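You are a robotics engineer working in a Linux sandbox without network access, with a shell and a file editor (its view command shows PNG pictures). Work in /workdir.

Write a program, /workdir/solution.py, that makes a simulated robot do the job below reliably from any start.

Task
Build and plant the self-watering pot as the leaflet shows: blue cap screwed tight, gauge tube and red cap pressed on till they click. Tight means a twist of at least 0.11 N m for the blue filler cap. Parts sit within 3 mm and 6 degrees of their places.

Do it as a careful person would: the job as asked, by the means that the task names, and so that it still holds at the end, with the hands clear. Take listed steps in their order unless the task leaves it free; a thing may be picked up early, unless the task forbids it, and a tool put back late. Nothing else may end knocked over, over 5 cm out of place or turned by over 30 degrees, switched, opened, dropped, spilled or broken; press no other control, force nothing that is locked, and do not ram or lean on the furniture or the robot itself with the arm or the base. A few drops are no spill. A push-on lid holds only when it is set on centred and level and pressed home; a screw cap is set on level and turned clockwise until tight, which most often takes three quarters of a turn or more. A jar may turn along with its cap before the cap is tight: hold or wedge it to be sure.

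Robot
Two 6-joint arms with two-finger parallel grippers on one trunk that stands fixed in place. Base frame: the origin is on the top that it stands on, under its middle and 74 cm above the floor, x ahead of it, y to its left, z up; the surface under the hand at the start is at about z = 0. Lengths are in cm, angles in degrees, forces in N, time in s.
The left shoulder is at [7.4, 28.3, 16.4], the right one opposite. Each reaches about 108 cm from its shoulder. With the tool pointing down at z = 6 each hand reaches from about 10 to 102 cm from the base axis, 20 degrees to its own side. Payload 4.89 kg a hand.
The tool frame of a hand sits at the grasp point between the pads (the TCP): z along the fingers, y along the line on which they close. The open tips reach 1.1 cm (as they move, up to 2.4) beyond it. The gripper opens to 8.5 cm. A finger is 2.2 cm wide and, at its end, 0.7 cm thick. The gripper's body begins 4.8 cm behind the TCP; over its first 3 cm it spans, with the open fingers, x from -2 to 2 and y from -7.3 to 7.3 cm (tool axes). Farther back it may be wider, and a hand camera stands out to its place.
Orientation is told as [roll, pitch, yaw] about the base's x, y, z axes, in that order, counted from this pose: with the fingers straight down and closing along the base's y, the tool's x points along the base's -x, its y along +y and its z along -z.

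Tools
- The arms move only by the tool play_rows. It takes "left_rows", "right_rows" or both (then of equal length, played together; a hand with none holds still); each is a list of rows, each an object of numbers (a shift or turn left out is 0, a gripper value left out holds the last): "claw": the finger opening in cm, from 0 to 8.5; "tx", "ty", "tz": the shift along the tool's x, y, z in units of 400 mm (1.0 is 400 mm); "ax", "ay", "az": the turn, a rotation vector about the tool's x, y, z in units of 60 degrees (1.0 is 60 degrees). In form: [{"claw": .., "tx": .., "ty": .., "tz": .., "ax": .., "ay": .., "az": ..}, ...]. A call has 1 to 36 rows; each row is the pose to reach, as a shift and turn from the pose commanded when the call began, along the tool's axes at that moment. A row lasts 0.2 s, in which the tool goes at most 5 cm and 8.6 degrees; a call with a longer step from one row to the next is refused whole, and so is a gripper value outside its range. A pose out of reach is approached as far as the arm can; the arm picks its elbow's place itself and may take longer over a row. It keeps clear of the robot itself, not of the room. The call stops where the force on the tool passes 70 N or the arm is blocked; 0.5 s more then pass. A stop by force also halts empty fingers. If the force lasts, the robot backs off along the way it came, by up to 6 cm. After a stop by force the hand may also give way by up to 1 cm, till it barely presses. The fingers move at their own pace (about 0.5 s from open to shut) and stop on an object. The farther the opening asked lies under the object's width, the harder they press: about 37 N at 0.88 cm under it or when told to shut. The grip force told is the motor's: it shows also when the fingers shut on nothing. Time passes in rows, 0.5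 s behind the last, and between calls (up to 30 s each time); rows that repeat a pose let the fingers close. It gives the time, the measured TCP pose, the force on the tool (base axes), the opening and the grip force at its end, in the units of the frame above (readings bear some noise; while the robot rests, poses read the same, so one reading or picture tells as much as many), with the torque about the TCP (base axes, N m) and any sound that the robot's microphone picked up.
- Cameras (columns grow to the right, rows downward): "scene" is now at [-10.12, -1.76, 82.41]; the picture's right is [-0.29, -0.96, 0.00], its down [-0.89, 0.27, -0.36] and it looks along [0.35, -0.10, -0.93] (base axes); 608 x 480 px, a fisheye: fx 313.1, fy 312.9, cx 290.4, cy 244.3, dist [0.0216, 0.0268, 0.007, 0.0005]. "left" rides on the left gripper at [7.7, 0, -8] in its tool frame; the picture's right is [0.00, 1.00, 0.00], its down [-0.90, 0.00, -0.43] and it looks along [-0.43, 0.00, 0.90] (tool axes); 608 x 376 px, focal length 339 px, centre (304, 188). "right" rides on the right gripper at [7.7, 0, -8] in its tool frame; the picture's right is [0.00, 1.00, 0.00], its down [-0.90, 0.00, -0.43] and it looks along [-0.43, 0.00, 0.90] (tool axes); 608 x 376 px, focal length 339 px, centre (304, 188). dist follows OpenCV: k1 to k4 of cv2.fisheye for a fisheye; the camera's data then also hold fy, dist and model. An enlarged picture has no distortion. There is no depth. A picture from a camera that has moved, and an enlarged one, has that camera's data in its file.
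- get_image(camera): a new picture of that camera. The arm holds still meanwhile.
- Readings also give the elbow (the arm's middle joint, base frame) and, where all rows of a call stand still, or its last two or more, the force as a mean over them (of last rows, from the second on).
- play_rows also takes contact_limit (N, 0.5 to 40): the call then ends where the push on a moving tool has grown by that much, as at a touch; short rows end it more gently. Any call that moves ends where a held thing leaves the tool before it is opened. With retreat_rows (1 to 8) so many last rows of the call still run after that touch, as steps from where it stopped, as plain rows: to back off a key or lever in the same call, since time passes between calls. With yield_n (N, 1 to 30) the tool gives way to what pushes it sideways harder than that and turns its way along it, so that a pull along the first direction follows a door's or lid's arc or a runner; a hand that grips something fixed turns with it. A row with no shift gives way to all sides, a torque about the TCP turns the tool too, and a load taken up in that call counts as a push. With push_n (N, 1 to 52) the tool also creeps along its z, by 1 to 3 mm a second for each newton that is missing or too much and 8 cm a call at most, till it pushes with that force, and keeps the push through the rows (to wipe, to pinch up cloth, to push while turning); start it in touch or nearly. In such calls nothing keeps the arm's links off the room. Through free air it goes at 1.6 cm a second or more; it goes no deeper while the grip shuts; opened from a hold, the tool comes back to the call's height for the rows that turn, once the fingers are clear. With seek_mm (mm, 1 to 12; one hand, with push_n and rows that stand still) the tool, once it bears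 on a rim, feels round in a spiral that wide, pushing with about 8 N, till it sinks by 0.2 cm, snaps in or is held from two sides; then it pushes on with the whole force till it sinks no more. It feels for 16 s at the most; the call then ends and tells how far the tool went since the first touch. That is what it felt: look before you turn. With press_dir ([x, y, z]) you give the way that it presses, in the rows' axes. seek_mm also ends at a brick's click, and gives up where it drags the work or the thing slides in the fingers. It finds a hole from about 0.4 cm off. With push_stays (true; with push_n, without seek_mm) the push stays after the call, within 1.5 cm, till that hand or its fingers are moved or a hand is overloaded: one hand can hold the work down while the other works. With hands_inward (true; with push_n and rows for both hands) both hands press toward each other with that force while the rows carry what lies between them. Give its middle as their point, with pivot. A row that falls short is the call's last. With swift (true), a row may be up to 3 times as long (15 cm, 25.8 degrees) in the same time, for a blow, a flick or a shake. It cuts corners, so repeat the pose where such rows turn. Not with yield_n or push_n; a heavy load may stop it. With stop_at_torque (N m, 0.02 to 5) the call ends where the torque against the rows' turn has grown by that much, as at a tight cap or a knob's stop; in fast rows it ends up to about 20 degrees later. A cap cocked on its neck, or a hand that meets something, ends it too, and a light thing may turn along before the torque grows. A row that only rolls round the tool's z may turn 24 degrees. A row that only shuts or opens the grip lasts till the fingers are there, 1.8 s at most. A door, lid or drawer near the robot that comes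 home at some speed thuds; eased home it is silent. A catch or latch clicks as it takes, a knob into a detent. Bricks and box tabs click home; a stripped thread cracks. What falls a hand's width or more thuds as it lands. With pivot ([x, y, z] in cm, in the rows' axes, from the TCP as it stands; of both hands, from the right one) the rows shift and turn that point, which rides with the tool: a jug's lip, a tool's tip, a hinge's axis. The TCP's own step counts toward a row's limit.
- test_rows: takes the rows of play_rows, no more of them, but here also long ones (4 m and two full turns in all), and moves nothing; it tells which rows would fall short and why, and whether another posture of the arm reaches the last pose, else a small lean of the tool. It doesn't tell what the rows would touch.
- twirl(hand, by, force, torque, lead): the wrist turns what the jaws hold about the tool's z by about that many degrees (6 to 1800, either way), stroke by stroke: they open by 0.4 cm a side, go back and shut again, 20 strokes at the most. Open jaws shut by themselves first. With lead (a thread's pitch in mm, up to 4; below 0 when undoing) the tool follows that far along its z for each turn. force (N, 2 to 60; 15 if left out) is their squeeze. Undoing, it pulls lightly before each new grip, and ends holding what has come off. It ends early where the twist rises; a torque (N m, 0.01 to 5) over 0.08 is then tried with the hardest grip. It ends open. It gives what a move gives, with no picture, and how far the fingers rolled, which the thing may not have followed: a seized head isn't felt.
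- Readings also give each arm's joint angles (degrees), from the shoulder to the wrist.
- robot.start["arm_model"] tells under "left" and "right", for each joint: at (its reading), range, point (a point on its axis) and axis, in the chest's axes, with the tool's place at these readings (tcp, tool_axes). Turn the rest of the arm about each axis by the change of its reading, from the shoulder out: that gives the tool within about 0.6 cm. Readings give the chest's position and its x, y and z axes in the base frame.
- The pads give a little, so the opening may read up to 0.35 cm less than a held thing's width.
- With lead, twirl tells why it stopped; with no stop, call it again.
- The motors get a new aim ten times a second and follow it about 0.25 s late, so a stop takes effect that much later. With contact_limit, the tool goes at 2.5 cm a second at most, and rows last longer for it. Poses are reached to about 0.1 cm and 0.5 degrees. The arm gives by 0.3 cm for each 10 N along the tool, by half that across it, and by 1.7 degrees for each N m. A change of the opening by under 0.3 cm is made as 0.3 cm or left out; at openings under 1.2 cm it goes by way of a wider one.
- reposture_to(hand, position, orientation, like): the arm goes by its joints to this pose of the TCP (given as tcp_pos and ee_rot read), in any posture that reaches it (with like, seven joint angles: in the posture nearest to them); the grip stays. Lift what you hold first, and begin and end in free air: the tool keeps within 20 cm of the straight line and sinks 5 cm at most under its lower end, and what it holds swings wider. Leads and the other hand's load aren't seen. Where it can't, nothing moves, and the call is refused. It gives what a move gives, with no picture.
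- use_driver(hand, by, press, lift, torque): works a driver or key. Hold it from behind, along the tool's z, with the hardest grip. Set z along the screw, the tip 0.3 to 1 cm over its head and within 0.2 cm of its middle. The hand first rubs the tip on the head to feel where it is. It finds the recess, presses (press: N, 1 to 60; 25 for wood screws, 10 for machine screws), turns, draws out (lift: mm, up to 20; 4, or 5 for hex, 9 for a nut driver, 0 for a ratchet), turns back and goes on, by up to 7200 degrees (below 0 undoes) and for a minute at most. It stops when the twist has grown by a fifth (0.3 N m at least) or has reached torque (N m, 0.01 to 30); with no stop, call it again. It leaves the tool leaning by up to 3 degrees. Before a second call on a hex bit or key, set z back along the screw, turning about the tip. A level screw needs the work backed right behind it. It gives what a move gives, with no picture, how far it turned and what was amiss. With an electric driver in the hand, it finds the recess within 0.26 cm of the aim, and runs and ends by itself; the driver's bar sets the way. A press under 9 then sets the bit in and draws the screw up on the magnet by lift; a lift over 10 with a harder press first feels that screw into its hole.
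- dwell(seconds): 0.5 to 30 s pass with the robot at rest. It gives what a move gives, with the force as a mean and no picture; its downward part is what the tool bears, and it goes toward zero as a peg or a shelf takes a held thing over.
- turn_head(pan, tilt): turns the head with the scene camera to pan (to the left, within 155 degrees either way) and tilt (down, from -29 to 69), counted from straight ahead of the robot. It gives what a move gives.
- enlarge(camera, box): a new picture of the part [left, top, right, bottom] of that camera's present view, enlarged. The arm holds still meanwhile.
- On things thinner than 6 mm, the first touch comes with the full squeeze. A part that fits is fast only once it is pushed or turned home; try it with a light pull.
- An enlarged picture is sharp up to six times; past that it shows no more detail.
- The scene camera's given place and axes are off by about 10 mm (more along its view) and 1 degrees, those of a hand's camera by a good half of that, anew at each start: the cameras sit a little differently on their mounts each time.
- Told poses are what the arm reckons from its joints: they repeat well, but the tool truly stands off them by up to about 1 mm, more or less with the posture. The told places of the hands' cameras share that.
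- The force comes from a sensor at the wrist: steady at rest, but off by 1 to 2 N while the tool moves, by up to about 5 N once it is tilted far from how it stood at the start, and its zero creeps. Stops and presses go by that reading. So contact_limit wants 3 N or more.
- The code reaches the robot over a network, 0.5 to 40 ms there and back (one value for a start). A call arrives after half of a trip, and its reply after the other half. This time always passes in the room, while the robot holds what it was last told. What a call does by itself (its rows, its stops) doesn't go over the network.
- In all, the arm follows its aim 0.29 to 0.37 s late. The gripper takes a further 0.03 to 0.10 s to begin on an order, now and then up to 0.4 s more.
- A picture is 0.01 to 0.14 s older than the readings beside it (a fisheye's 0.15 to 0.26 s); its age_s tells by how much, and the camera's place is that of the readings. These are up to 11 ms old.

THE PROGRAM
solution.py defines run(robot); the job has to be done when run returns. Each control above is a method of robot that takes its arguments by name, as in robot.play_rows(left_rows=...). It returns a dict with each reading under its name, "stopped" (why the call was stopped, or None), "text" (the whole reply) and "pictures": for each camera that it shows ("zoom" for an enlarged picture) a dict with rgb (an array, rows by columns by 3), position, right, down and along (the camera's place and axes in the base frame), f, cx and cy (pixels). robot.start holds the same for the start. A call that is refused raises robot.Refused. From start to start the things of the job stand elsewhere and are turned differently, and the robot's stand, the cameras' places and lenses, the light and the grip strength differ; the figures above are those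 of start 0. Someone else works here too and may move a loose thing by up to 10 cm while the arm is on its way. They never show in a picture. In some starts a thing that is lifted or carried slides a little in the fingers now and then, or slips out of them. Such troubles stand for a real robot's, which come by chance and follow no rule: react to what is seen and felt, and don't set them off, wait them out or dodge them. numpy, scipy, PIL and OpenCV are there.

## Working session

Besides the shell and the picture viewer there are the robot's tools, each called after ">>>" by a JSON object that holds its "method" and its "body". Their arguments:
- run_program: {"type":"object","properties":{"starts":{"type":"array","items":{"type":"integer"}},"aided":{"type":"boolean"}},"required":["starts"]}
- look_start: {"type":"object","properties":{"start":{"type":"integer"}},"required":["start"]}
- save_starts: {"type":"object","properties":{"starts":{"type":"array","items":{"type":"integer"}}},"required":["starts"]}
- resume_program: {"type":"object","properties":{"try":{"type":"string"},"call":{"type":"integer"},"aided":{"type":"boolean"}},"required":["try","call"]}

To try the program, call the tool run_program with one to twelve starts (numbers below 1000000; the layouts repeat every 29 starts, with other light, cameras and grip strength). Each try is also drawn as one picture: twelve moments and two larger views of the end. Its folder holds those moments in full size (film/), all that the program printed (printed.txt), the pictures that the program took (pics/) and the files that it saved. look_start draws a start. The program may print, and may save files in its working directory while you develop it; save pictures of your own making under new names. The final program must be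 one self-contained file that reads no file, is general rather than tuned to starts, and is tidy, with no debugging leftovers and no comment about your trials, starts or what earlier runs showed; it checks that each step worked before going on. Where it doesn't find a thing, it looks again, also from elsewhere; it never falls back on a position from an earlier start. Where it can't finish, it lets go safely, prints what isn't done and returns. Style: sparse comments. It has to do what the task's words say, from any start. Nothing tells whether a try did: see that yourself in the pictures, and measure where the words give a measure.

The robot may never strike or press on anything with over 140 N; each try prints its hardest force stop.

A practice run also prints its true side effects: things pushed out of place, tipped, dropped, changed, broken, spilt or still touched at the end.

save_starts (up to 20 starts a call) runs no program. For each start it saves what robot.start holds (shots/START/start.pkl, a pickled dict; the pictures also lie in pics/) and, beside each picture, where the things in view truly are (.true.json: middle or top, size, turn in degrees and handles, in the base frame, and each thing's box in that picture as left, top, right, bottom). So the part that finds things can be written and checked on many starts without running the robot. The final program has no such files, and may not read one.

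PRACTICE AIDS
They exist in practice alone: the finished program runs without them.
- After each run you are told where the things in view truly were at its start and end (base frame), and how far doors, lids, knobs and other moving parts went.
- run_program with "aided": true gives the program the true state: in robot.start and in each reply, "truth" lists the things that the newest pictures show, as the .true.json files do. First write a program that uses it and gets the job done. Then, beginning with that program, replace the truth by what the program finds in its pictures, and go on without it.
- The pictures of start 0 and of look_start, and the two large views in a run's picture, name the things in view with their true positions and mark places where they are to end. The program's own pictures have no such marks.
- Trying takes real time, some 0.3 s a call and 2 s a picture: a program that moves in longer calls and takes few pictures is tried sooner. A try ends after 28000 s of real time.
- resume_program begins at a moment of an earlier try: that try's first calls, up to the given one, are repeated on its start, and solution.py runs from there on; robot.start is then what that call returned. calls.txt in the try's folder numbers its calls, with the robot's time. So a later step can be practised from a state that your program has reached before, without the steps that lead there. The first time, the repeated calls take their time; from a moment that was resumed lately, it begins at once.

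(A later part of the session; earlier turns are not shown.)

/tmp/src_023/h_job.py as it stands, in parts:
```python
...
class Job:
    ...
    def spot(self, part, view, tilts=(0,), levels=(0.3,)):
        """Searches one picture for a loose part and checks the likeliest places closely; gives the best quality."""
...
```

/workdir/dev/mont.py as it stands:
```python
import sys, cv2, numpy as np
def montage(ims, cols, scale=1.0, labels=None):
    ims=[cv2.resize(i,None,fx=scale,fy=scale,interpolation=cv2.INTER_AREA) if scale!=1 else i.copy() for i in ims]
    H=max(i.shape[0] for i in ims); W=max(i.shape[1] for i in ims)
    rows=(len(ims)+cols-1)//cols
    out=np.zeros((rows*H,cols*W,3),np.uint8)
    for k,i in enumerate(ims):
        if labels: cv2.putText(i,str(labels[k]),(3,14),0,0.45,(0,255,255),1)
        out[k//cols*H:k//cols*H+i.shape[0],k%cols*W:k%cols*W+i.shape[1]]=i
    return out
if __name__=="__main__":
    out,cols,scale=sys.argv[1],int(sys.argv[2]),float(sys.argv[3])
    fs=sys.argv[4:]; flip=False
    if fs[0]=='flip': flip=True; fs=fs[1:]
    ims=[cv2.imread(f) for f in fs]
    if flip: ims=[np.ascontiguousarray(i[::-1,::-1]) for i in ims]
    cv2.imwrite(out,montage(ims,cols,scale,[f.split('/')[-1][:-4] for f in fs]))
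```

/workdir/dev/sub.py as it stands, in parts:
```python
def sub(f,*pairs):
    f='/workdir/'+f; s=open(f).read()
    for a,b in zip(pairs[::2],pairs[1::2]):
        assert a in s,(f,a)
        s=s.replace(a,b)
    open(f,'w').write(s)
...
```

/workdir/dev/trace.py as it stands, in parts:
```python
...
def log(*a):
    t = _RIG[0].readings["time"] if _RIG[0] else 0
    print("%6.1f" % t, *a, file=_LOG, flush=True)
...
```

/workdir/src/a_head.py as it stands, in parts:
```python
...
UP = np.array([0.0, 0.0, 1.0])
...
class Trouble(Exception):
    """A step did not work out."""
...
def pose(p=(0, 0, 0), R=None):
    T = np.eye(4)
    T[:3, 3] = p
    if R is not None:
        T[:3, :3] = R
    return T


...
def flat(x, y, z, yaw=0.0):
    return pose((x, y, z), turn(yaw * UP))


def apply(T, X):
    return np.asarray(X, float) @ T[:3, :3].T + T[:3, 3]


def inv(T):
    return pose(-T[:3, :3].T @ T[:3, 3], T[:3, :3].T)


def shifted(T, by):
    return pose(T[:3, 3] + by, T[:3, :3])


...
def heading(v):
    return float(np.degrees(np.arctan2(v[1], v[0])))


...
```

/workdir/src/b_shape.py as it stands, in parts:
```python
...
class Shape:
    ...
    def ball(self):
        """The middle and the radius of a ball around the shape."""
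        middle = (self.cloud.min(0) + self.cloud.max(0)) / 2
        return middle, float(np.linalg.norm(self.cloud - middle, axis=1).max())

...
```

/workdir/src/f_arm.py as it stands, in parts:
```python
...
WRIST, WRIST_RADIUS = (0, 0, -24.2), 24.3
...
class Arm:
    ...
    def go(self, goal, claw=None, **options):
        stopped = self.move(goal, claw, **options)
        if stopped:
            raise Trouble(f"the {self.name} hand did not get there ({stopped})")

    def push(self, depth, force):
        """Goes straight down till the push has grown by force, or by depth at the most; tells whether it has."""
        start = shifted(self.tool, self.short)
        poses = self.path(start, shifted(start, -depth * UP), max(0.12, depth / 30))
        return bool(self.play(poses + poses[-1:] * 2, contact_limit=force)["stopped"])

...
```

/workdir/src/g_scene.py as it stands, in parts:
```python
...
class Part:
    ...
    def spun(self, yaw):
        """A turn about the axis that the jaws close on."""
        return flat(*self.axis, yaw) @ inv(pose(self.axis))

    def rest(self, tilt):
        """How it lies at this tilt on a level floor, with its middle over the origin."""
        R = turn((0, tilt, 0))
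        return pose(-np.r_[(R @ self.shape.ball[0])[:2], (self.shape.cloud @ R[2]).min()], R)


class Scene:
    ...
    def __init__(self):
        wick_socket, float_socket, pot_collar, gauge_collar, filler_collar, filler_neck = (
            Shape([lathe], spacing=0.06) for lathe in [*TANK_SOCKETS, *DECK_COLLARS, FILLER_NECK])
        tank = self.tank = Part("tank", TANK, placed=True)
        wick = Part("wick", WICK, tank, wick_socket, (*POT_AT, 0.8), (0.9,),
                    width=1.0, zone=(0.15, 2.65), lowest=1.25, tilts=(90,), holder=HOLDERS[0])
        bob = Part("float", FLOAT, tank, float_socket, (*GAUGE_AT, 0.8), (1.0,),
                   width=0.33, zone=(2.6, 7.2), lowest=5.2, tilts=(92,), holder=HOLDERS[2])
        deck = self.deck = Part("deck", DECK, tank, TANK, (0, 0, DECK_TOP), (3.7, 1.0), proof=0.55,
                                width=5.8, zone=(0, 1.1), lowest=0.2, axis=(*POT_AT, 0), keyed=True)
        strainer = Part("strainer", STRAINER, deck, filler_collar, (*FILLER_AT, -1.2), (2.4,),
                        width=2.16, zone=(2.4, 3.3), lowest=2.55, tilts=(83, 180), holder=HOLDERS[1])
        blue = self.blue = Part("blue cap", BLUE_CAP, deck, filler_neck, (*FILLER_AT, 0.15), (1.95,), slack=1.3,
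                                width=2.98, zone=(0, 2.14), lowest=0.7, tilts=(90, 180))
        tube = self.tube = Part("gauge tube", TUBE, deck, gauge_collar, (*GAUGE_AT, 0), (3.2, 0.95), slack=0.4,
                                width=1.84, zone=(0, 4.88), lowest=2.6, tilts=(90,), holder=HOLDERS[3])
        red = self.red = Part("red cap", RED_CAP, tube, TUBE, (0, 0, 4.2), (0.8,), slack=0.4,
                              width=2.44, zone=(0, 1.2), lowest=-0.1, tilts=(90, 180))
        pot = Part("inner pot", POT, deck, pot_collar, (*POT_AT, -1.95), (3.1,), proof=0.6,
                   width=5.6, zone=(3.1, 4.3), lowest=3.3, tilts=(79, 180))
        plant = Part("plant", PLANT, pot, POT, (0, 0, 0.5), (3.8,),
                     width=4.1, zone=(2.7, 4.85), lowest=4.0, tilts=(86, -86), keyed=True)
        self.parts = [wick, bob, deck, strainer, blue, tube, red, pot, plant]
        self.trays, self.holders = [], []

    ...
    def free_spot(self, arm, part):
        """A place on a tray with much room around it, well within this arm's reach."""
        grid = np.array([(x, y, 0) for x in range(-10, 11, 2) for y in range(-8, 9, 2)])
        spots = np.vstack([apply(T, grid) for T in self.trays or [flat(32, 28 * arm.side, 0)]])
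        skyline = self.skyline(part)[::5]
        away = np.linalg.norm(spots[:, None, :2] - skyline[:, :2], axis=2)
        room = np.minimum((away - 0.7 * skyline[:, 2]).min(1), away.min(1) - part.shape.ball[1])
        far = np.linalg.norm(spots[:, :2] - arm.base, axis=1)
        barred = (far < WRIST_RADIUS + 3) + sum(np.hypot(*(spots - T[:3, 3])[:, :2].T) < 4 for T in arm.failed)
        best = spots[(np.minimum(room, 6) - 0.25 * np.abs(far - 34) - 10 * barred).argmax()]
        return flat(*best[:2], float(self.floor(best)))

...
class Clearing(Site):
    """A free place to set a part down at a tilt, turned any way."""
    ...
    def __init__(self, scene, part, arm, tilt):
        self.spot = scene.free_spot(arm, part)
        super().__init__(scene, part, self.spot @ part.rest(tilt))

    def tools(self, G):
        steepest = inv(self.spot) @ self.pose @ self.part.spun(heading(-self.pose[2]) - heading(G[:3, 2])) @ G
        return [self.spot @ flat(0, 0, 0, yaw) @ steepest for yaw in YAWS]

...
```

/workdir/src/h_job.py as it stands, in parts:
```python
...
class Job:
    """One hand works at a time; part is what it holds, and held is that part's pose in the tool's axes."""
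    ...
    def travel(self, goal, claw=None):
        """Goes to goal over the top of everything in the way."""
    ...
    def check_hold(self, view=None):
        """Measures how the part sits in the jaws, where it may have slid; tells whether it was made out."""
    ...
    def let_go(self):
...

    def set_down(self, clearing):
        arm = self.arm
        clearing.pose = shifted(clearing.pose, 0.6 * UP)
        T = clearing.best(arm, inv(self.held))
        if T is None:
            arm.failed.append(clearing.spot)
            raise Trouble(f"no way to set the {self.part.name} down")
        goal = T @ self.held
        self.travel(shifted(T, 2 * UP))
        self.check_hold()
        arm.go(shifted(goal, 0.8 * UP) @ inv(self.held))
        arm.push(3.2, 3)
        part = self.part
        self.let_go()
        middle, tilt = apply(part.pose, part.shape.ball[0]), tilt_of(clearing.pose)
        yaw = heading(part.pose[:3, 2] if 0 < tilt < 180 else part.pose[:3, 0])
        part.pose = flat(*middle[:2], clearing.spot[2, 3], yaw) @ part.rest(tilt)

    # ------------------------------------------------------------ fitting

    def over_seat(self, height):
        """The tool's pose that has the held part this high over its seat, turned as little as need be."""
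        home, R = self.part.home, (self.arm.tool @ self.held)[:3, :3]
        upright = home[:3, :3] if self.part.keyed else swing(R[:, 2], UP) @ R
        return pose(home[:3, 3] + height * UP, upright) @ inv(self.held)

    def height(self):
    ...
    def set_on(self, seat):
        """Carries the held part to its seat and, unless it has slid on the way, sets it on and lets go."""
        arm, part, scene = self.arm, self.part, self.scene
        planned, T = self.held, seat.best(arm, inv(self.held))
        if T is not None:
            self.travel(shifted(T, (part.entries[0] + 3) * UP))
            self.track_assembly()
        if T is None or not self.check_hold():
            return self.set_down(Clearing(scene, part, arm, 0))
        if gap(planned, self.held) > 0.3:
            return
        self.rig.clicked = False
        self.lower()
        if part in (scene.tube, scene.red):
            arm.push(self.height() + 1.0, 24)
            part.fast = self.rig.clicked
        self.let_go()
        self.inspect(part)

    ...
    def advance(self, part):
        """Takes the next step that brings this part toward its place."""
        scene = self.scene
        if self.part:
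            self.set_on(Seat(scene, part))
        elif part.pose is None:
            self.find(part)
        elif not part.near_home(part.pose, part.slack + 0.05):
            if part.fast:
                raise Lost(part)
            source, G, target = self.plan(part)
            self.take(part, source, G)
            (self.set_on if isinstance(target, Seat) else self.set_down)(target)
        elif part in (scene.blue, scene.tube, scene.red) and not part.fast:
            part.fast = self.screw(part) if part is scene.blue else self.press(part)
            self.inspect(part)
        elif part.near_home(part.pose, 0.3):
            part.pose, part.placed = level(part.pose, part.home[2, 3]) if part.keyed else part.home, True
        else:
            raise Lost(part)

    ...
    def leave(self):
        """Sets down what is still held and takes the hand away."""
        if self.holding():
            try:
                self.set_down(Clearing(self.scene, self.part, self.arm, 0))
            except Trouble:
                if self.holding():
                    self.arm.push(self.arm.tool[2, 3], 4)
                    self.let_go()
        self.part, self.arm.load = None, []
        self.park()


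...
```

```bash
cd /workdir && python3 dev/mont.py /tmp/m.png 2 0.9 runs/040_start60003/ov/{058,060,063,067}.jpg
```

```text
(no output)
```

View /tmp/m.png

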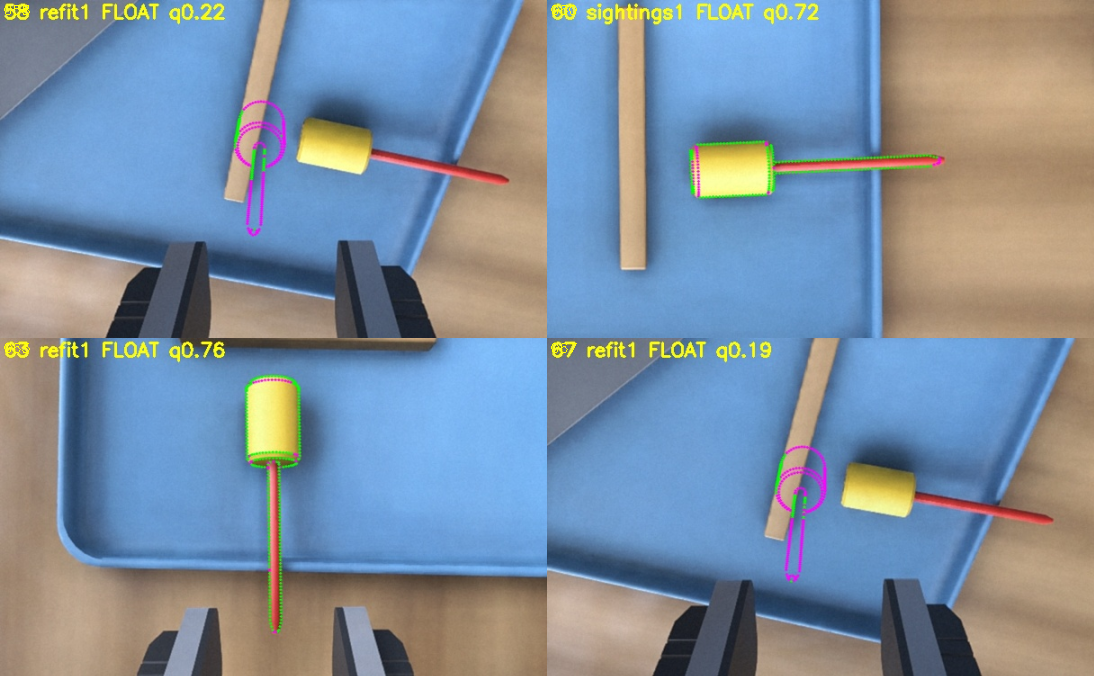

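```bash
cd /workdir && python3 - <<'EOF'
exec(open('/workdir/dev/sub.py').read())
sub('src/g_scene.py', '''        barred = (far < WRIST_RADIUS + 3) + sum(np.hypot(*(spots - T[:3, 3])[:, :2].T) < 4 for T in arm.failed)
        best = spots[(np.minimum(room, 6) - 0.25 * np.abs(far - 34) - 10 * barred).argmax()]
''', '''        tried = sum(np.hypot(*(spots - T[:3, 3])[:, :2].T) < 3.5 for T in self.tried)
        best = spots[(np.minimum(room, 6) - 0.25 * np.abs(far - 34) - 10 * (far < WRIST_RADIUS + 3) - 3 * tried).argmax()]
''')
sub('src/g_scene.py', '''A place on a tray with much room around it, well within this arm's reach.''', '''A place on a tray with much room around it, well within this arm's reach; one not yet tried is better.''')
sub('src/g_scene.py', 'self.trays, self.holders = [], []', 'self.trays, self.holders, self.tried = [], [], []')
sub('src/g_scene.py', '''        self.spot = scene.free_spot(arm, part)
''', '''        self.spot, self.tilt = scene.free_spot(arm, part), tilt
''')
sub('src/g_scene.py', 'self.pose @ self.part.spun(heading(-self.pose[2]) - heading(G[:3, 2])) @ G', 'self.pose @ flat(0, 0, 0, heading(-self.pose[2]) - heading(G[:3, 2])) @ G')
s = open('src/h_job.py').read()
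a, b = s.index('    def set_down(self'), s.index('    # ------------------------------------------------------------ fitting')
s = s[:a] + '''    def touch_down(self, clearing):
        """Lowers the held part till it touches; returns how high over the floor that is, or inf if it can't."""
        arm, floor = self.arm, clearing.pose[2, 3]
        clearing.pose = shifted(clearing.pose, 0.6 * UP)
        T = clearing.best(arm, inv(self.held))
        if T is None:
            return np.inf
        goal = T @ self.held
        self.travel(shifted(T, 2 * UP))
        self.check_hold()
        arm.go(shifted(goal, 0.8 * UP) @ inv(self.held))
        arm.push(3.2, 3)
        return (arm.tool @ self.held)[2, 3] - floor

    def set_down(self, tilt=0):
        """Sets the held part down at this tilt; where something unseen lies under it, it tries elsewhere."""
        arm, part, scene = self.arm, self.part, self.scene
        for allowed in (0.4, 0.4, 0.6, 2.0):
            clearing = Clearing(scene, part, arm, tilt)
            scene.tried.append(clearing.spot)
            if self.touch_down(clearing) < (2.0 if part is scene.deck else allowed):
                break
            arm.go(shifted(arm.tool, 2 * UP))
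        else:
            raise Trouble(f"no way to set the {part.name} down")
        self.let_go()
        middle = apply(part.pose, part.shape.ball[0])
        yaw = heading(part.pose[:3, 2] if tilt % 180 else part.pose[:3, 0])
        part.pose = flat(*middle[:2], clearing.spot[2, 3], yaw) @ part.rest(abs(tilt))

''' + s[b:]
open('src/h_job.py', 'w').write(s)
sub('src/h_job.py', 'return self.set_down(Clearing(scene, part, arm, 0))', 'return self.set_down()')
sub('src/h_job.py', 'self.set_down(Clearing(self.scene, self.part, self.arm, 0))', 'self.set_down()')
sub('src/h_job.py', '''            (self.set_on if isinstance(target, Seat) else self.set_down)(target)
''', '''            if isinstance(target, Seat):
                self.set_on(target)
            else:
                self.set_down(target.tilt)
''')
EOF
awk 'length>120{print FILENAME": "FNR": "length}' src/*.py; diff -r /tmp/src_034 src; sed -n 40,80p dev/x4.py
```

```text
src/g_scene.py: 147: 122
diff -r /tmp/src_034/g_scene.py src/g_scene.py
94c94
<                               width=2.44, zone=(0, 1.2), lowest=0.2, tilts=(90, 180))
---
>                               width=2.44, zone=(0, 1.2), lowest=-0.1, tilts=(90, 180))
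100c100
<         self.trays, self.holders = [], []
---
>         self.trays, self.holders, self.tried = [], [], []
139c139
<         """A place on a tray with much room around it, well within this arm's reach."""
---
>         """A place on a tray with much room around it, well within this arm's reach; one not yet tried is better."""
145,146c145,147
<         stretch = np.abs(np.linalg.norm(spots[:, :2] - arm.base, axis=1) - 34)
<         best = spots[(np.minimum(room, 6) - 0.25 * stretch).argmax()]
---
>         far = np.linalg.norm(spots[:, :2] - arm.base, axis=1)
>         tried = sum(np.hypot(*(spots - T[:3, 3])[:, :2].T) < 3.5 for T in self.tried)
>         best = spots[(np.minimum(room, 6) - 0.25 * np.abs(far - 34) - 10 * (far < WRIST_RADIUS + 3) - 3 * tried).argmax()]
288c289
<         self.spot = scene.free_spot(arm, part)
---
>         self.spot, self.tilt = scene.free_spot(arm, part), tilt
292c293
<         steepest = inv(self.spot) @ self.pose @ self.part.spun(heading(-self.pose[2]) - heading(G[:3, 2])) @ G
---
>         steepest = inv(self.spot) @ self.pose @ flat(0, 0, 0, heading(-self.pose[2]) - heading(G[:3, 2])) @ G
diff -r /tmp/src_034/h_job.py src/h_job.py
327,328c327,329
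<     def set_down(self, clearing):
<         arm = self.arm
---
>     def touch_down(self, clearing):
>         """Lowers the held part till it touches; returns how high over the floor that is, or inf if it can't."""
>         arm, floor = self.arm, clearing.pose[2, 3]
332c333
<             raise Trouble(f"no way to set the {self.part.name} down")
---
>             return np.inf
338c339,351
<         part = self.part
---
>         return (arm.tool @ self.held)[2, 3] - floor
> 
>     def set_down(self, tilt=0):
>         """Sets the held part down at this tilt; where something unseen lies under it, it tries elsewhere."""
>         arm, part, scene = self.arm, self.part, self.scene
>         for allowed in (0.4, 0.4, 0.6, 2.0):
>             clearing = Clearing(scene, part, arm, tilt)
>             scene.tried.append(clearing.spot)
>             if self.touch_down(clearing) < (2.0 if part is scene.deck else allowed):
>                 break
>             arm.go(shifted(arm.tool, 2 * UP))
>         else:
>             raise Trouble(f"no way to set the {part.name} down")
340,342c353,355
<         middle, tilt = apply(part.pose, part.shape.ball[0]), tilt_of(clearing.pose)
<         yaw = heading(part.pose[:3, 2] if 0 < tilt < 180 else part.pose[:3, 0])
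<         part.pose = flat(*middle[:2], clearing.spot[2, 3], yaw) @ part.rest(tilt)
---
>         middle = apply(part.pose, part.shape.ball[0])
>         yaw = heading(part.pose[:3, 2] if tilt % 180 else part.pose[:3, 0])
>         part.pose = flat(*middle[:2], clearing.spot[2, 3], yaw) @ part.rest(abs(tilt))
403c416
<             return self.set_down(Clearing(scene, part, arm, 0))
---
>             return self.set_down()
472c485,488
<             (self.set_on if isinstance(target, Seat) else self.set_down)(target)
---
>             if isinstance(target, Seat):
>                 self.set_on(target)
>             else:
>                 self.set_down(target.tilt)
514c530
<                 self.set_down(Clearing(self.scene, self.part, self.arm, 0))
---
>                 self.set_down()
    _tk(self, *a)
    if _S == 5 and self.part is _ARMED[0]: _ARMED[0] = None; _spill(self, _off(.5, 1.2, _RG.uniform(0, 1.5)))
Job.lower, Job.take = _lw2, _tk2
def _topple(job, part):
    arm = max(job.rig.arms, key=lambda a: a.side * part.pose[1, 3]); job.use(arm); old = part.pose
    src = Site(job.scene, part, part.pose); G = choose_grasp(arm, src, Seat(job.scene, part)); job.take(part, src, G)
    a = _RG.uniform(0, 6.28); d = np.array([np.cos(a), np.sin(a), 0]); T = arm.tool
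    _go(arm, shifted(T, 1.5 * UP)); arm.move(pose(T[:3, 3] + 1.5 * UP + d * _RG.uniform(2, 6), turn(np.cross(d, UP) * -_RG.uniform(20, 35)) @ T[:3, :3]))
    arm.grip(part.width + 2); job.part, arm.load, part.pose = None, [], old
    _go(arm, shifted(arm.tool, 12 * UP)); log("TOPPLED")
def run(robot):
    job = Job(robot); job.prepare(); sc = job.scene; log(_os.getcwd(), _NO)
    try:
        for i, part in enumerate(sc.parts[:_P + 1]):
            if _NO // 100 % 10 == 5 and i not in (2, 7, _P): continue
            if i == _P:
                _ARMED[0] = part
                for _ in range(3 * (_S == 1)):
                    try: _topple(job, part); break
                    except Lost as t: job.recover(t); job.find(part); break
                if _S == 2: _DROP.update(shape=part.shape, n=_RG.choice([0, 1, 5, 5]))
                if _S == 3: sc.shift_assembly(sc.tank.pose @ flat(*_RG.uniform(-6, 6, 2), 0, _RG.uniform(-20, 20)) @ inv(sc.tank.pose))
            job.install(part)
        print("OK")
    except Trouble as t: print("FAILED", t)
    job.leave()
```

```bash
cd /workdir && python3 - <<'EOF'
exec(open('/workdir/dev/sub.py').read())
sub('src/g_scene.py', '''        best = spots[(np.minimum(room, 6) - 0.25 * np.abs(far - 34) - 10 * (far < WRIST_RADIUS + 3) - 3 * tried).argmax()]
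''', '''        cramped = far < WRIST_RADIUS + 3
        best = spots[(np.minimum(room, 6) - 0.25 * np.abs(far - 34) - 10 * cramped - 3 * tried).argmax()]
''')
EOF
cat >> dev/x1.py <<'EOF'
_td = Job.touch_down
def _t(self, c):
    h = _td(self, c); log("TOUCH", self.part.name, c.tilt, c.spot[:2, 3], "far %.1f" % np.linalg.norm(c.spot[:2, 3] - self.arm.base), "h %.2f" % h); return h
Job.touch_down = _t
EOF
cat > dev/x6.py <<'EOF'

# every part is set down once after it has been taken
_set_on = Job.set_on; _ONCE = set()
def _so(self, seat):
    if self.part.name not in _ONCE:
        _ONCE.add(self.part.name); return self.set_down()
    return _set_on(self, seat)
Job.set_on = _so
EOF
awk 'length>120{print FILENAME": "FNR": "length}' src/*.py; dev/build.sh dev/trace.py dev/x1.py dev/x6.py
```

```text
1700 solution.py
```

>>> {"method": "run_program", "body": {"starts": [60003,60020,60014,60001,60004,60011,60017,60025], "aided": true}}

```text
start 60003: the program ran to its end; ended at 848 s after 539 calls; force stops 0; side effects: none; picture: runs/041_start60003/film.png
truly, at the start (base frame, cm): pot tank middle [38.1, -2.2, 2.8], turned -95.0 degrees; grey deck middle [40.3, 26.2, 2.1], turned -40.0 degrees; green strainer middle [26.1, -9.7, 1.7], turned -32.0 degrees; black inner pot middle [41.0, -21.0, 2.6], turned -90.0 degrees; baby alocasia middle [40.3, -31.0, 4.5], turned -90.0 degrees; blue filler cap middle [27.6, -24.6, 1.6], turned -105.0 degrees; red gauge cap middle [32.8, -45.0, 0.7], turned 83.0 degrees; self-watering pot leaflet middle [60.5, 3.0, 13.3], turned -90.0 degrees; blue planter tray middle [35.0, 32.0, 0.8], turned -90.0 degrees; teal planter tray middle [35.0, -26.0, 0.8], turned -90.0 degrees
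truly, at the end (base frame, cm): pot tank middle [38.1, -2.1, 2.8], turned -95.0 degrees; clay wick middle [38.5, 1.8, 2.2], turned -80.0 degrees; yellow float middle [40.8, -4.4, 4.6], turned -132.0 degrees; grey deck middle [38.2, -2.2, 5.5], turned -95.0 degrees; black inner pot middle [38.6, 1.8, 5.3], turned -32.0 degrees; baby alocasia middle [38.9, 1.8, 7.7], turned -96.0 degrees; blue filler cap middle [35.8, -7.2, 6.4], turned -153.0 degrees; clear gauge tube middle [40.8, -4.4, 7.6], turned -95.0 degrees; red gauge cap middle [40.8, -4.4, 10.0], turned 131.0 degrees
The pot is built and planted.

start 60020: the program ran to its end; ended at 869 s after 551 calls; force stops 0; side effects: none; picture: runs/041_start60020/film.png
truly, at the start (base frame, cm): pot tank middle [34.4, -1.7, 2.8], turned 168.0 degrees; grey deck middle [43.0, 38.8, 2.3], turned 169.0 degrees; green strainer middle [29.1, -11.7, 1.7], turned 126.0 degrees; black inner pot middle [41.0, -21.0, 2.6], turned -90.0 degrees; baby alocasia middle [40.3, -31.0, 4.5], turned -90.0 degrees; blue filler cap middle [31.2, -26.9, 1.6], turned 59.0 degrees; red gauge cap middle [26.0, -45.6, 0.7], turned -75.0 degrees; self-watering pot leaflet middle [61.1, 1.4, 13.3], turned -89.0 degrees; blue planter tray middle [35.0, 32.0, 0.8], turned -90.0 degrees; teal planter tray middle [35.0, -26.0, 0.8], turned -90.0 degrees
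truly, at the end (base frame, cm): pot tank middle [34.4, -1.7, 2.8], turned 168.0 degrees; clay wick middle [38.3, -2.7, 2.2], turned -87.0 degrees; yellow float middle [31.8, -4.1, 4.6], turned -155.0 degrees; grey deck middle [34.4, -1.8, 5.5], turned 167.0 degrees; black inner pot middle [38.3, -2.7, 5.3], turned -69.0 degrees; baby alocasia middle [38.2, -3.0, 7.7], turned 167.0 degrees; blue filler cap middle [29.8, 1.4, 6.4], turned 78.0 degrees; clear gauge tube middle [31.8, -4.0, 7.6], turned -102.0 degrees; red gauge cap middle [31.8, -4.0, 10.0], turned 14.0 degrees
The pot is built and planted.

start 60014: the program ran to its end; ended at 894 s after 565 calls; force stops 0; side effects: none; picture: runs/041_start60014/film.png
truly, at the start (base frame, cm): pot tank middle [38.1, 6.7, 2.8], turned 61.0 degrees; yellow float middle [28.0, 32.0, 4.2], turned -90.0 degrees; grey deck middle [50.0, 35.3, 2.2], turned -1.0 degrees; green strainer middle [24.6, -9.8, 1.7], turned -41.0 degrees; black inner pot middle [41.0, -21.0, 2.6], turned -90.0 degrees; baby alocasia middle [40.3, -31.0, 4.5], turned -90.0 degrees; blue filler cap middle [34.2, -23.9, 1.6], turned 161.0 degrees; clear gauge tube middle [28.0, 25.5, 2.9], turned -90.0 degrees; red gauge cap middle [26.2, -16.4, 1.1], turned 33.0 degrees; self-watering pot leaflet middle [60.7, 1.5, 13.3], turned -90.0 degrees; teal planter tray middle [35.0, -26.0, 0.8], turned -90.0 degrees; blue planter tray middle [35.0, 32.0, 0.8], turned -90.0 degrees
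truly, at the end (base frame, cm): pot tank middle [38.1, 6.7, 2.8], turned 61.0 degrees; clay wick middle [36.2, 3.2, 2.2], turned -149.0 degrees; yellow float middle [36.6, 9.8, 4.6], turned -81.0 degrees; grey deck middle [38.1, 6.7, 5.5], turned 61.0 degrees; black inner pot middle [36.1, 3.2, 5.3], turned -58.0 degrees; baby alocasia middle [35.9, 3.4, 7.7], turned 60.0 degrees; blue filler cap middle [42.4, 10.3, 6.4], turned -151.0 degrees; clear gauge tube middle [36.7, 9.8, 7.6], turned -88.0 degrees; red gauge cap middle [36.7, 9.8, 10.0], turned -10.0 degrees
strainer: the strainer is not where it was
The pot is built and planted.

start 60001: the program ran to its end; ended at 869 s after 532 calls; force stops 0; side effects: none; picture: runs/041_start60001/film.png
truly, at the start (base frame, cm): pot tank middle [39.6, 7.2, 2.8], turned 155.0 degrees; grey deck middle [39.5, 25.2, 2.1], turned -97.0 degrees; green strainer middle [25.6, -31.2, 2.1], turned 73.0 degrees; black inner pot middle [40.5, -21.9, 2.6], turned -92.0 degrees; baby alocasia middle [39.5, -31.8, 4.5], turned -92.0 degrees; blue filler cap middle [24.3, -9.6, 1.2], turned -23.0 degrees; red gauge cap middle [34.3, -21.1, 1.1], turned -79.0 degrees; self-watering pot leaflet middle [61.3, -2.1, 13.3], turned -88.0 degrees; teal planter tray middle [34.3, -26.7, 0.8], turned -92.0 degrees; blue planter tray middle [35.0, 32.0, 0.8], turned -90.0 degrees; tube plug middle [54.3, -57.0, 0.7], turned 90.0 degrees
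truly, at the end (base frame, cm): pot tank middle [39.6, 7.2, 2.8], turned 155.0 degrees; clay wick middle [43.3, 5.5, 2.2], turned -70.0 degrees; yellow float middle [36.7, 5.5, 4.6], turned -148.0 degrees; grey deck middle [39.7, 7.2, 5.5], turned 155.0 degrees; black inner pot middle [43.4, 5.5, 5.3], turned -57.0 degrees; baby alocasia middle [43.2, 5.2, 7.7], turned 154.0 degrees; blue filler cap middle [35.9, 11.3, 6.4], turned -31.0 degrees; clear gauge tube middle [36.7, 5.5, 7.6], turned -100.0 degrees; red gauge cap middle [36.7, 5.5, 10.0], turned -91.0 degrees
The pot is built and planted.

start 60004: the program ran to its end; ended at 2136 s after 1274 calls; force stops 0; side effects: none; picture: runs/041_start60004/film.png
truly, at the start (base frame, cm): pot tank middle [36.6, 1.8, 2.8], turned -97.0 degrees; grey deck middle [32.3, 32.9, 1.8], turned -101.0 degrees; green strainer middle [22.0, -10.2, 1.7], turned 119.0 degrees; black inner pot middle [35.0, -21.8, 2.6], turned -91.0 degrees; baby alocasia middle [34.0, -31.8, 4.5], turned -91.0 degrees; blue filler cap middle [26.5, -36.0, 1.6], turned 35.0 degrees; clear gauge tube middle [23.0, 25.5, 2.9], turned -90.0 degrees; red gauge cap middle [26.9, -9.5, 0.7], turned -31.0 degrees; self-watering pot leaflet middle [55.5, 3.0, 13.3], turned -90.0 degrees
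truly, at the end (base frame, cm): pot tank middle [36.6, 1.8, 2.8], turned -97.0 degrees; clay wick middle [37.2, 5.7, 2.2], turned -141.0 degrees; grey deck middle [36.7, 1.8, 5.5], turned -97.0 degrees; black inner pot middle [37.3, 5.7, 5.3], turned -38.0 degrees; baby alocasia middle [35.3, -0.6, 9.4], turned -14.0 degrees; blue filler cap middle [34.0, -3.1, 6.4], turned 147.0 degrees; clear gauge tube middle [39.2, -0.6, 7.6], turned -127.0 degrees; red gauge cap middle [39.2, -0.6, 10.0], turned 158.0 degrees
red cap: the red cap is not where it was
plant: the right hand did not get there (stopped in row 11 (right hand): the held thing left the tool; the commanded pose is now the measured one)
plant: no way to grip the plant
plant: no way to grip the plant
plant: no way to grip the plant
Giving up: the plant would not go on.
Not done: plant.

start 60011: the program ran to its end; ended at 868 s after 530 calls; force stops 0; side effects: none; picture: runs/041_start60011/film.png
truly, at the start (base frame, cm): pot tank middle [35.5, -5.3, 2.8], turned -38.0 degrees; yellow float middle [28.0, 27.0, 4.2], turned -90.0 degrees; grey deck middle [39.2, 31.1, 2.0], turned 167.0 degrees; green strainer middle [28.2, -33.0, 2.1], turned 163.0 degrees; black inner pot middle [41.0, -26.0, 2.6], turned -90.0 degrees; baby alocasia middle [40.3, -36.0, 4.5], turned -90.0 degrees; blue filler cap middle [34.5, -26.4, 1.6], turned 104.0 degrees; clear gauge tube middle [28.0, 20.5, 2.9], turned -90.0 degrees; self-watering pot leaflet middle [60.7, -6.2, 13.3], turned -89.0 degrees; teal planter tray middle [35.0, -31.0, 0.8], turned -90.0 degrees; blue planter tray middle [35.0, 27.0, 0.8], turned -90.0 degrees; tube plug middle [54.3, -62.0, 0.7], turned 90.0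 degrees
truly, at the end (base frame, cm): pot tank middle [35.5, -5.3, 2.8], turned -38.0 degrees; clay wick middle [32.3, -2.9, 2.2], turned -174.0 degrees; yellow float middle [38.8, -4.4, 4.6], turned -142.0 degrees; grey deck middle [35.6, -5.3, 5.5], turned -38.0 degrees; black inner pot middle [32.4, -2.8, 5.3], turned -67.0 degrees; baby alocasia middle [32.5, -2.6, 7.7], turned -37.0 degrees; blue filler cap middle [38.4, -10.1, 6.4], turned 158.0 degrees; clear gauge tube middle [38.9, -4.3, 7.6], turned -97.0 degrees; red gauge cap middle [38.9, -4.3, 10.0], turned 91.0 degrees
The pot is built and planted.

start 60017: the program ran to its end; ended at 905 s after 594 calls; force stops 0; side effects: none; picture: runs/041_start60017/film.png
truly, at the start (base frame, cm): pot tank middle [29.8, 0.4, 2.8], turned 7.0 degrees; grey deck middle [47.5, 34.4, 2.2], turned -58.0 degrees; green strainer middle [34.3, -16.4, 2.1], turned 81.0 degrees; black inner pot middle [41.0, -21.0, 2.6], turned -90.0 degrees; baby alocasia middle [40.3, -31.0, 4.5], turned -90.0 degrees; blue filler cap middle [29.6, -44.8, 1.2], turned 14.0 degrees; clear gauge tube middle [28.0, 25.5, 2.9], turned -90.0 degrees; red gauge cap middle [26.3, -10.4, 0.7], turned 21.0 degrees; self-watering pot leaflet middle [60.5, 3.0, 13.3], turned -90.0 degrees; teal planter tray middle [35.0, -26.0, 0.8], turned -90.0 degrees; blue planter tray middle [35.0, 32.0, 0.8], turned -90.0 degrees
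truly, at the end (base frame, cm): pot tank middle [29.8, 0.4, 2.8], turned 7.0 degrees; clay wick middle [25.9, -0.1, 2.2], turned -173.0 degrees; yellow float middle [31.4, 3.4, 4.6], turned -137.0 degrees; grey deck middle [29.9, 0.5, 5.5], turned 7.0 degrees; black inner pot middle [25.9, -0.1, 5.3], turned -66.0 degrees; baby alocasia middle [25.9, 0.2, 7.7], turned 7.0 degrees; blue filler cap middle [35.3, -0.9, 6.4], turned 83.0 degrees; clear gauge tube middle [31.6, 3.5, 7.6], turned -139.0 degrees; red gauge cap middle [31.6, 3.5, 10.0], turned -61.0 degrees
The pot is built and planted.

start 60025: the program ran to its end; ended at 871 s after 552 calls; force stops 0; side effects: none; picture: runs/041_start60025/film.png
truly, at the start (base frame, cm): pot tank middle [38.5, 4.6, 2.8], turned -15.0 degrees; grey deck middle [48.9, 35.1, 2.4], turned -8.0 degrees; green strainer middle [33.1, -25.4, 2.1], turned -16.0 degrees; black inner pot middle [41.0, -21.0, 2.6], turned -90.0 degrees; baby alocasia middle [40.3, -31.0, 4.5], turned -90.0 degrees; blue filler cap middle [34.9, -36.2, 1.6], turned 24.0 degrees; red gauge cap middle [25.7, -9.3, 0.7], turned 73.0 degrees; self-watering pot leaflet middle [61.4, 2.0, 13.3], turned -90.0 degrees; blue planter tray middle [35.0, 32.0, 0.8], turned -90.0 degrees; teal planter tray middle [35.0, -26.0, 0.8], turned -90.0 degrees
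truly, at the end (base frame, cm): pot tank middle [38.5, 4.6, 2.8], turned -15.0 degrees; clay wick middle [34.7, 5.6, 2.2], turned -165.0 degrees; yellow float middle [41.1, 6.8, 4.6], turned -139.0 degrees; grey deck middle [38.6, 4.6, 5.5], turned -15.0 degrees; black inner pot middle [34.7, 5.6, 5.3], turned -59.0 degrees; baby alocasia middle [34.8, 5.9, 7.7], turned -15.0 degrees; blue filler cap middle [43.1, 1.4, 6.4], turned 129.0 degrees; clear gauge tube middle [41.2, 6.8, 7.6], turned -89.0 degrees; red gauge cap middle [41.2, 6.8, 10.0], turned 43.0 degrees
The pot is built and planted.
```

```bash
cd /workdir && for d in runs/041_start*; do echo $d $(grep TOUCH $d/log.txt | awk '{printf "%s:%s ", substr($3,1,4), $NF}'); done; awk '/== plant/{f=1} f' runs/041_start60004/log.txt | grep -v -E "check_hold|sightings1" | cut -c1-200 | head -50
```

```text
runs/041_start60001 wick:0.02 floa:-0.02 deck:0.76 stra:-0.04 blue:-0.02 gaug:0.03 red:-0.02 inne:-0.03 plan:0.01
runs/041_start60003 wick:-0.01 floa:-0.04 deck:0.82 stra:0.03 blue:0.01 gaug:0.07 red:0.03 inne:0.02 plan:0.07
runs/041_start60004 wick:-0.02 floa:-0.01 deck:0.86 stra:-0.01 blue:0.04 gaug:0.16 red:0.03 inne:0.01 plan:0.01
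runs/041_start60011 wick:0.05 floa:0.08 deck:0.83 stra:-0.07 blue:-0.05 gaug:0.05 red:-0.00 inne:-0.04 plan:-0.01
runs/041_start60014 wick:-0.02 floa:0.10 deck:0.80 stra:-0.03 blue:-0.03 gaug:0.06 red:-0.01 inne:-0.01 plan:0.02
runs/041_start60017 wick:0.02 floa:0.14 deck:0.74 stra:-0.02 blue:-0.07 gaug:-0.01 gaug:0.82 gaug:0.82 gaug:0.81 gaug:0.01 red:-0.05 inne:-0.05 plan:0.02
runs/041_start60020 wick:0.70 wick:0.06 floa:-0.03 deck:0.78 stra:0.01 blue:0.00 gaug:0.83 gaug:-0.01 red:-0.02 inne:-0.00 plan:0.03
runs/041_start60025 wick:-0.03 floa:-0.04 deck:0.69 stra:-0.06 blue:-0.07 gaug:0.03 red:-0.03 inne:-0.08 plan:-0.02
 823.8 == plant
 823.8 grasp plant right Seat 0>0 lean 0 yaw -16 twist -9 room 0.71 G [0.   0.   6.25] 0.4s
 831.0 #214 refit1 PLANT q0.66 p0.62 n303 at [ 33.74 -31.81   0.4 ] d [0.03 0.02 0.  ] r [0.  0.  0.3] t0
 840.0   r play_rows {'contact_limit': 5} tcp [ 33.73 -31.73   6.63] F [ 0.9 -0.2  0.2] M [ 0.03  0.1  -0.01] w 6.44 
 840.0 #215 refit1 PLANT q0.62 p0.59 n264 at [ 33.81 -31.76   0.4 ] d [0.07 0.05 0.  ] r [ 0.   0.  -0.2] t0
 842.8   grip 2.90 -> 4.04 38.5 F [0.3 0.1 1.2]
 852.5   r play_rows {'contact_limit': 3} tcp [ 32.89 -25.18   6.67] F [0.9 0.7 0.5] M [-0.11  0.1  -0.04] w 4.04 stopped in row 15 (right hand): the force on the tool changed by as much as was asked;
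 852.5 TOUCH plant 0 [ 32.86 -24.85] far 31.9 h 0.01
 853.9   grip 4.90 -> 4.92 0.0 F [0.6 0.5 0.3]
 856.8 grasp plant right Seat 0>0 lean 0 yaw 8 twist 1 room 0.71 G [0.   0.   6.25] 0.4s
 858.5 #218 refit1 PLANT q0.67 p0.59 n302 at [ 32.85 -25.12   0.4 ] d [-0.03  0.02  0.  ] r [0.  0.  0.2] t0
 867.5   r play_rows {'contact_limit': 5} tcp [ 32.88 -25.11   6.68] F [ 1.1 -0.3  0.1] M [0.06 0.15 0.  ] w 6.52 
 867.5 #219 refit1 PLANT q0.65 p0.61 n271 at [ 32.86 -25.09   0.4 ] d [0.01 0.03 0.  ] r [ 0.   0.  -0.2] t0
 870.3   grip 2.90 -> 4.04 39.2 F [ 0.9 -0.3  0.7]
 877.6   r play_rows {} tcp [36.95  5.67 18.46] F [ 0.6 -0.7  0. ] M [ 0.09  0.07 -0.02] w 2.92 stopped in row 11 (right hand): the held thing left the tool; the commanded pose is now the measured one
 877.6 PRINT plant: the right hand did not get there (stopped in row 11 (right hand): the held thing left the tool; the commanded pose is now the measured one)
 879.1   grip 4.92 -> 4.92 0.0 F [ 0.3 -0.6  0.3]
 884.2 #221 track_assembly ? q0.63 p1.00 n1297 at [36.65  1.71  0.  ] d [ 0.06 -0.12  0.  ] r [0. 0. 0.] t0
 884.2 #222 inspect PLANT q0.32 p0.31 n259 at [37.19  5.58  3.04] d [ 0.03 -0.13 -0.61] r [1.1 0.2 0.1] t1
 884.2 #223 inspect PLANT q0.23 p0.32 n275 at [37.19  5.67  4.27] d [ 0.03 -0.03 -0.18] r [0.1 0.5 0.1] t0
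 897.3 #236 confirm2 PLANT q0.29 p0.13 n233 at [38.67 -0.23  8.2 ] d [0.22 0.38 0.96] r [-2.2  0.9  0.1] t88
 900.0 #237 confirm2 PLANT q0.29 p0.17 n186 at [33.8   2.31  7.42] d [-0.11  0.45  0.86] r [-4.7  0.4 -0.8] t80
 921.2 #249 confirm2 PLANT q0.26 p0.20 n274 at [35.83  2.21  6.82] d [-0.01  0.02  0.02] r [-0.3 -0.5  0.1] t83
 923.9 #250 confirm2 PLANT q0.25 p0.19 n274 at [35.56  2.9   8.12] d [-0.2   0.52  0.93] r [1.4 8.7 0.2] t90
 926.7 #251 confirm2 PLANT q0.20 p0.16 n254 at [36.67 -0.38  6.62] d [ 0.26 -0.01 -0.93] r [15.4 -2.9  1.1] t95
 929.4 #252 confirm2 PLANT q0.30 p0.26 n239 at [39.14 -1.39  6.88] d [ 0.57 -0.49 -0.33] r [ 4.6 -1.1  0.3] t88
 982.8 #271 confirm2 PLANT q0.27 p0.15 n174 at [33.25  3.12  7.88] d [-0.12 -0.06  0.68] r [ 0.8 -0.1 -0.2] t85
 985.5 #272 confirm2 PLANT q0.21 p0.09 n173 at [35.13  1.97 13.29] d [-0.64  0.54  0.53] r [-2.7 -4.1  0.5] t173
 988.1 #273 confirm2 PLANT q0.30 p0.15 n160 at [34.16  1.48  5.1 ] d [ 0.04  0.05 -0.2 ] r [ 3.3 -0.4  0.7] t77
 990.7 #274 confirm2 PLANT q0.30 p0.26 n244 at [36.29  2.09  6.6 ] d [ 0.16 -0.37  0.21] r [-4.2 -9.4 -2.8] t82
1030.0 #291 confirm2 PLANT q0.32 p0.22 n265 at [35.88  2.29  6.81] d [ 0.   -0.05 -0.09] r [-0.5  0.6 -0.2] t78
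1033.0 #292 confirm2 PLANT q0.36 p0.27 n218 at [39.06 -1.62  6.82] d [ 0.01 -0.01 -0.04] r [ 1.1 -0.6 -0.1] t79
1035.7 #293 confirm2 PLANT q0.32 p0.13 n247 at [38.29 -0.3   8.98] d [-0.32 -0.11  0.88] r [-2.8  1.  -0.4] t98
1038.5 #294 confirm2 PLANT q0.26 p0.22 n277 at [35.54  2.87  8.19] d [-0.15  0.47  0.67] r [-3.3  7.3 -0.5] t90
1076.0 #311 confirm2 PLANT q0.29 p0.51 n209 at [33.8   1.94  8.51] d [-0.04 -0.61  0.61] r [-14.6   2.1   0.4] t80
1105.3 #322 confirm2 PLANT q0.32 p0.13 n222 at [38.29 -1.32  8.01] d [0.26 0.21 0.89] r [-17.7  -5.6   1.3] t96
1109.0 #323 confirm2 PLANT q0.25 p0.15 n284 at [36.91  7.28  4.83] d [ 0.03 -0.09 -0.27] r [1.1 0.6 1.5] t1
1112.0 #324 confirm2 PLANT q0.31 p0.22 n204 at [38.34  0.17  6.59] d [ 0.23  0.41 -0.46] r [-19.7  -2.8   0.2] t91
1114.8 #325 confirm2 PLANT q0.24 p0.21 n169 at [32.92  1.76  6.85] d [-0.3   0.23 -0.4 ] r [ 8.7 -6.8 -0. ] t89
1138.1 #336 confirm2 PLANT q0.29 p0.67 n267 at [34.61  1.85  6.95] d [ 0.01 -0.01 -0.03] r [-0.  -0.8  0. ] t86
1140.7 #337 confirm2 PLANT q0.36 p0.79 n236 at [36.89  1.89  6.57] d [ 0.06 -0.06 -0.4 ] r [-0.7 -4.8  0.5] t90
1143.4 #338 confirm2 PLANT q0.30 p0.54 n229 at [36.98  0.98  6.8 ] d [ 0.23  0.23 -0.23] r [ 8.9 -1.  -0.3] t87
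1146.2 #339 confirm2 PLANT q0.28 p0.54 n128 at [33.88  2.09  6.67] d [-0.05 -0.36  0.03] r [ 4.  -0.6  0.7] t84
1172.9 #351 confirm2 PLANT q0.23 p0.47 n236 at [ 23.28 -50.99   1.14] d [-0.57 -0.64 -0.49] r [-0.6 12.4  1.6] t84
1215.6 #368 confirm2 PLANT q0.31 p0.25 n204 at [35.77  2.    7.09] d [ 0.03 -0.54 -0.66] r [ 0.3 -0.1 -0.5] t100
1218.2 #369 confirm2 PLANT q0.30 p0.29 n267 at [35.95  2.32  6.39] d [ 0.   -0.22 -0.31] r [-3.9 -5.1  0.7] t77
1220.7 #370 confirm2 PLANT q0.28 p0.22 n137 at [32.88  3.72  7.16] d [-0.18  0.75  1.11] r [-9.5  6.7 -1.1] t85
1223.6 #371 confirm2 PLANT q0.26 p0.19 n228 at [38.    1.51  7.78] d [-0.01 -0.04 -0.05] r [1.  0.6 0.3] t93
1261.7 #388 confirm2 PLANT q0.39 p0.79 n230 at [36.98  1.91  6.81] d [-0.01 -0.07 -0.59] r [ 0.2 -0.8  0.2] t93
1304.5 #405 confirm2 PLANT q0.30 p0.57 n194 at [ 17.35 -54.1   11.39] d [-0.13 -0.29 -0.15] r [ 2.  -4.8 -1.8] t143
```

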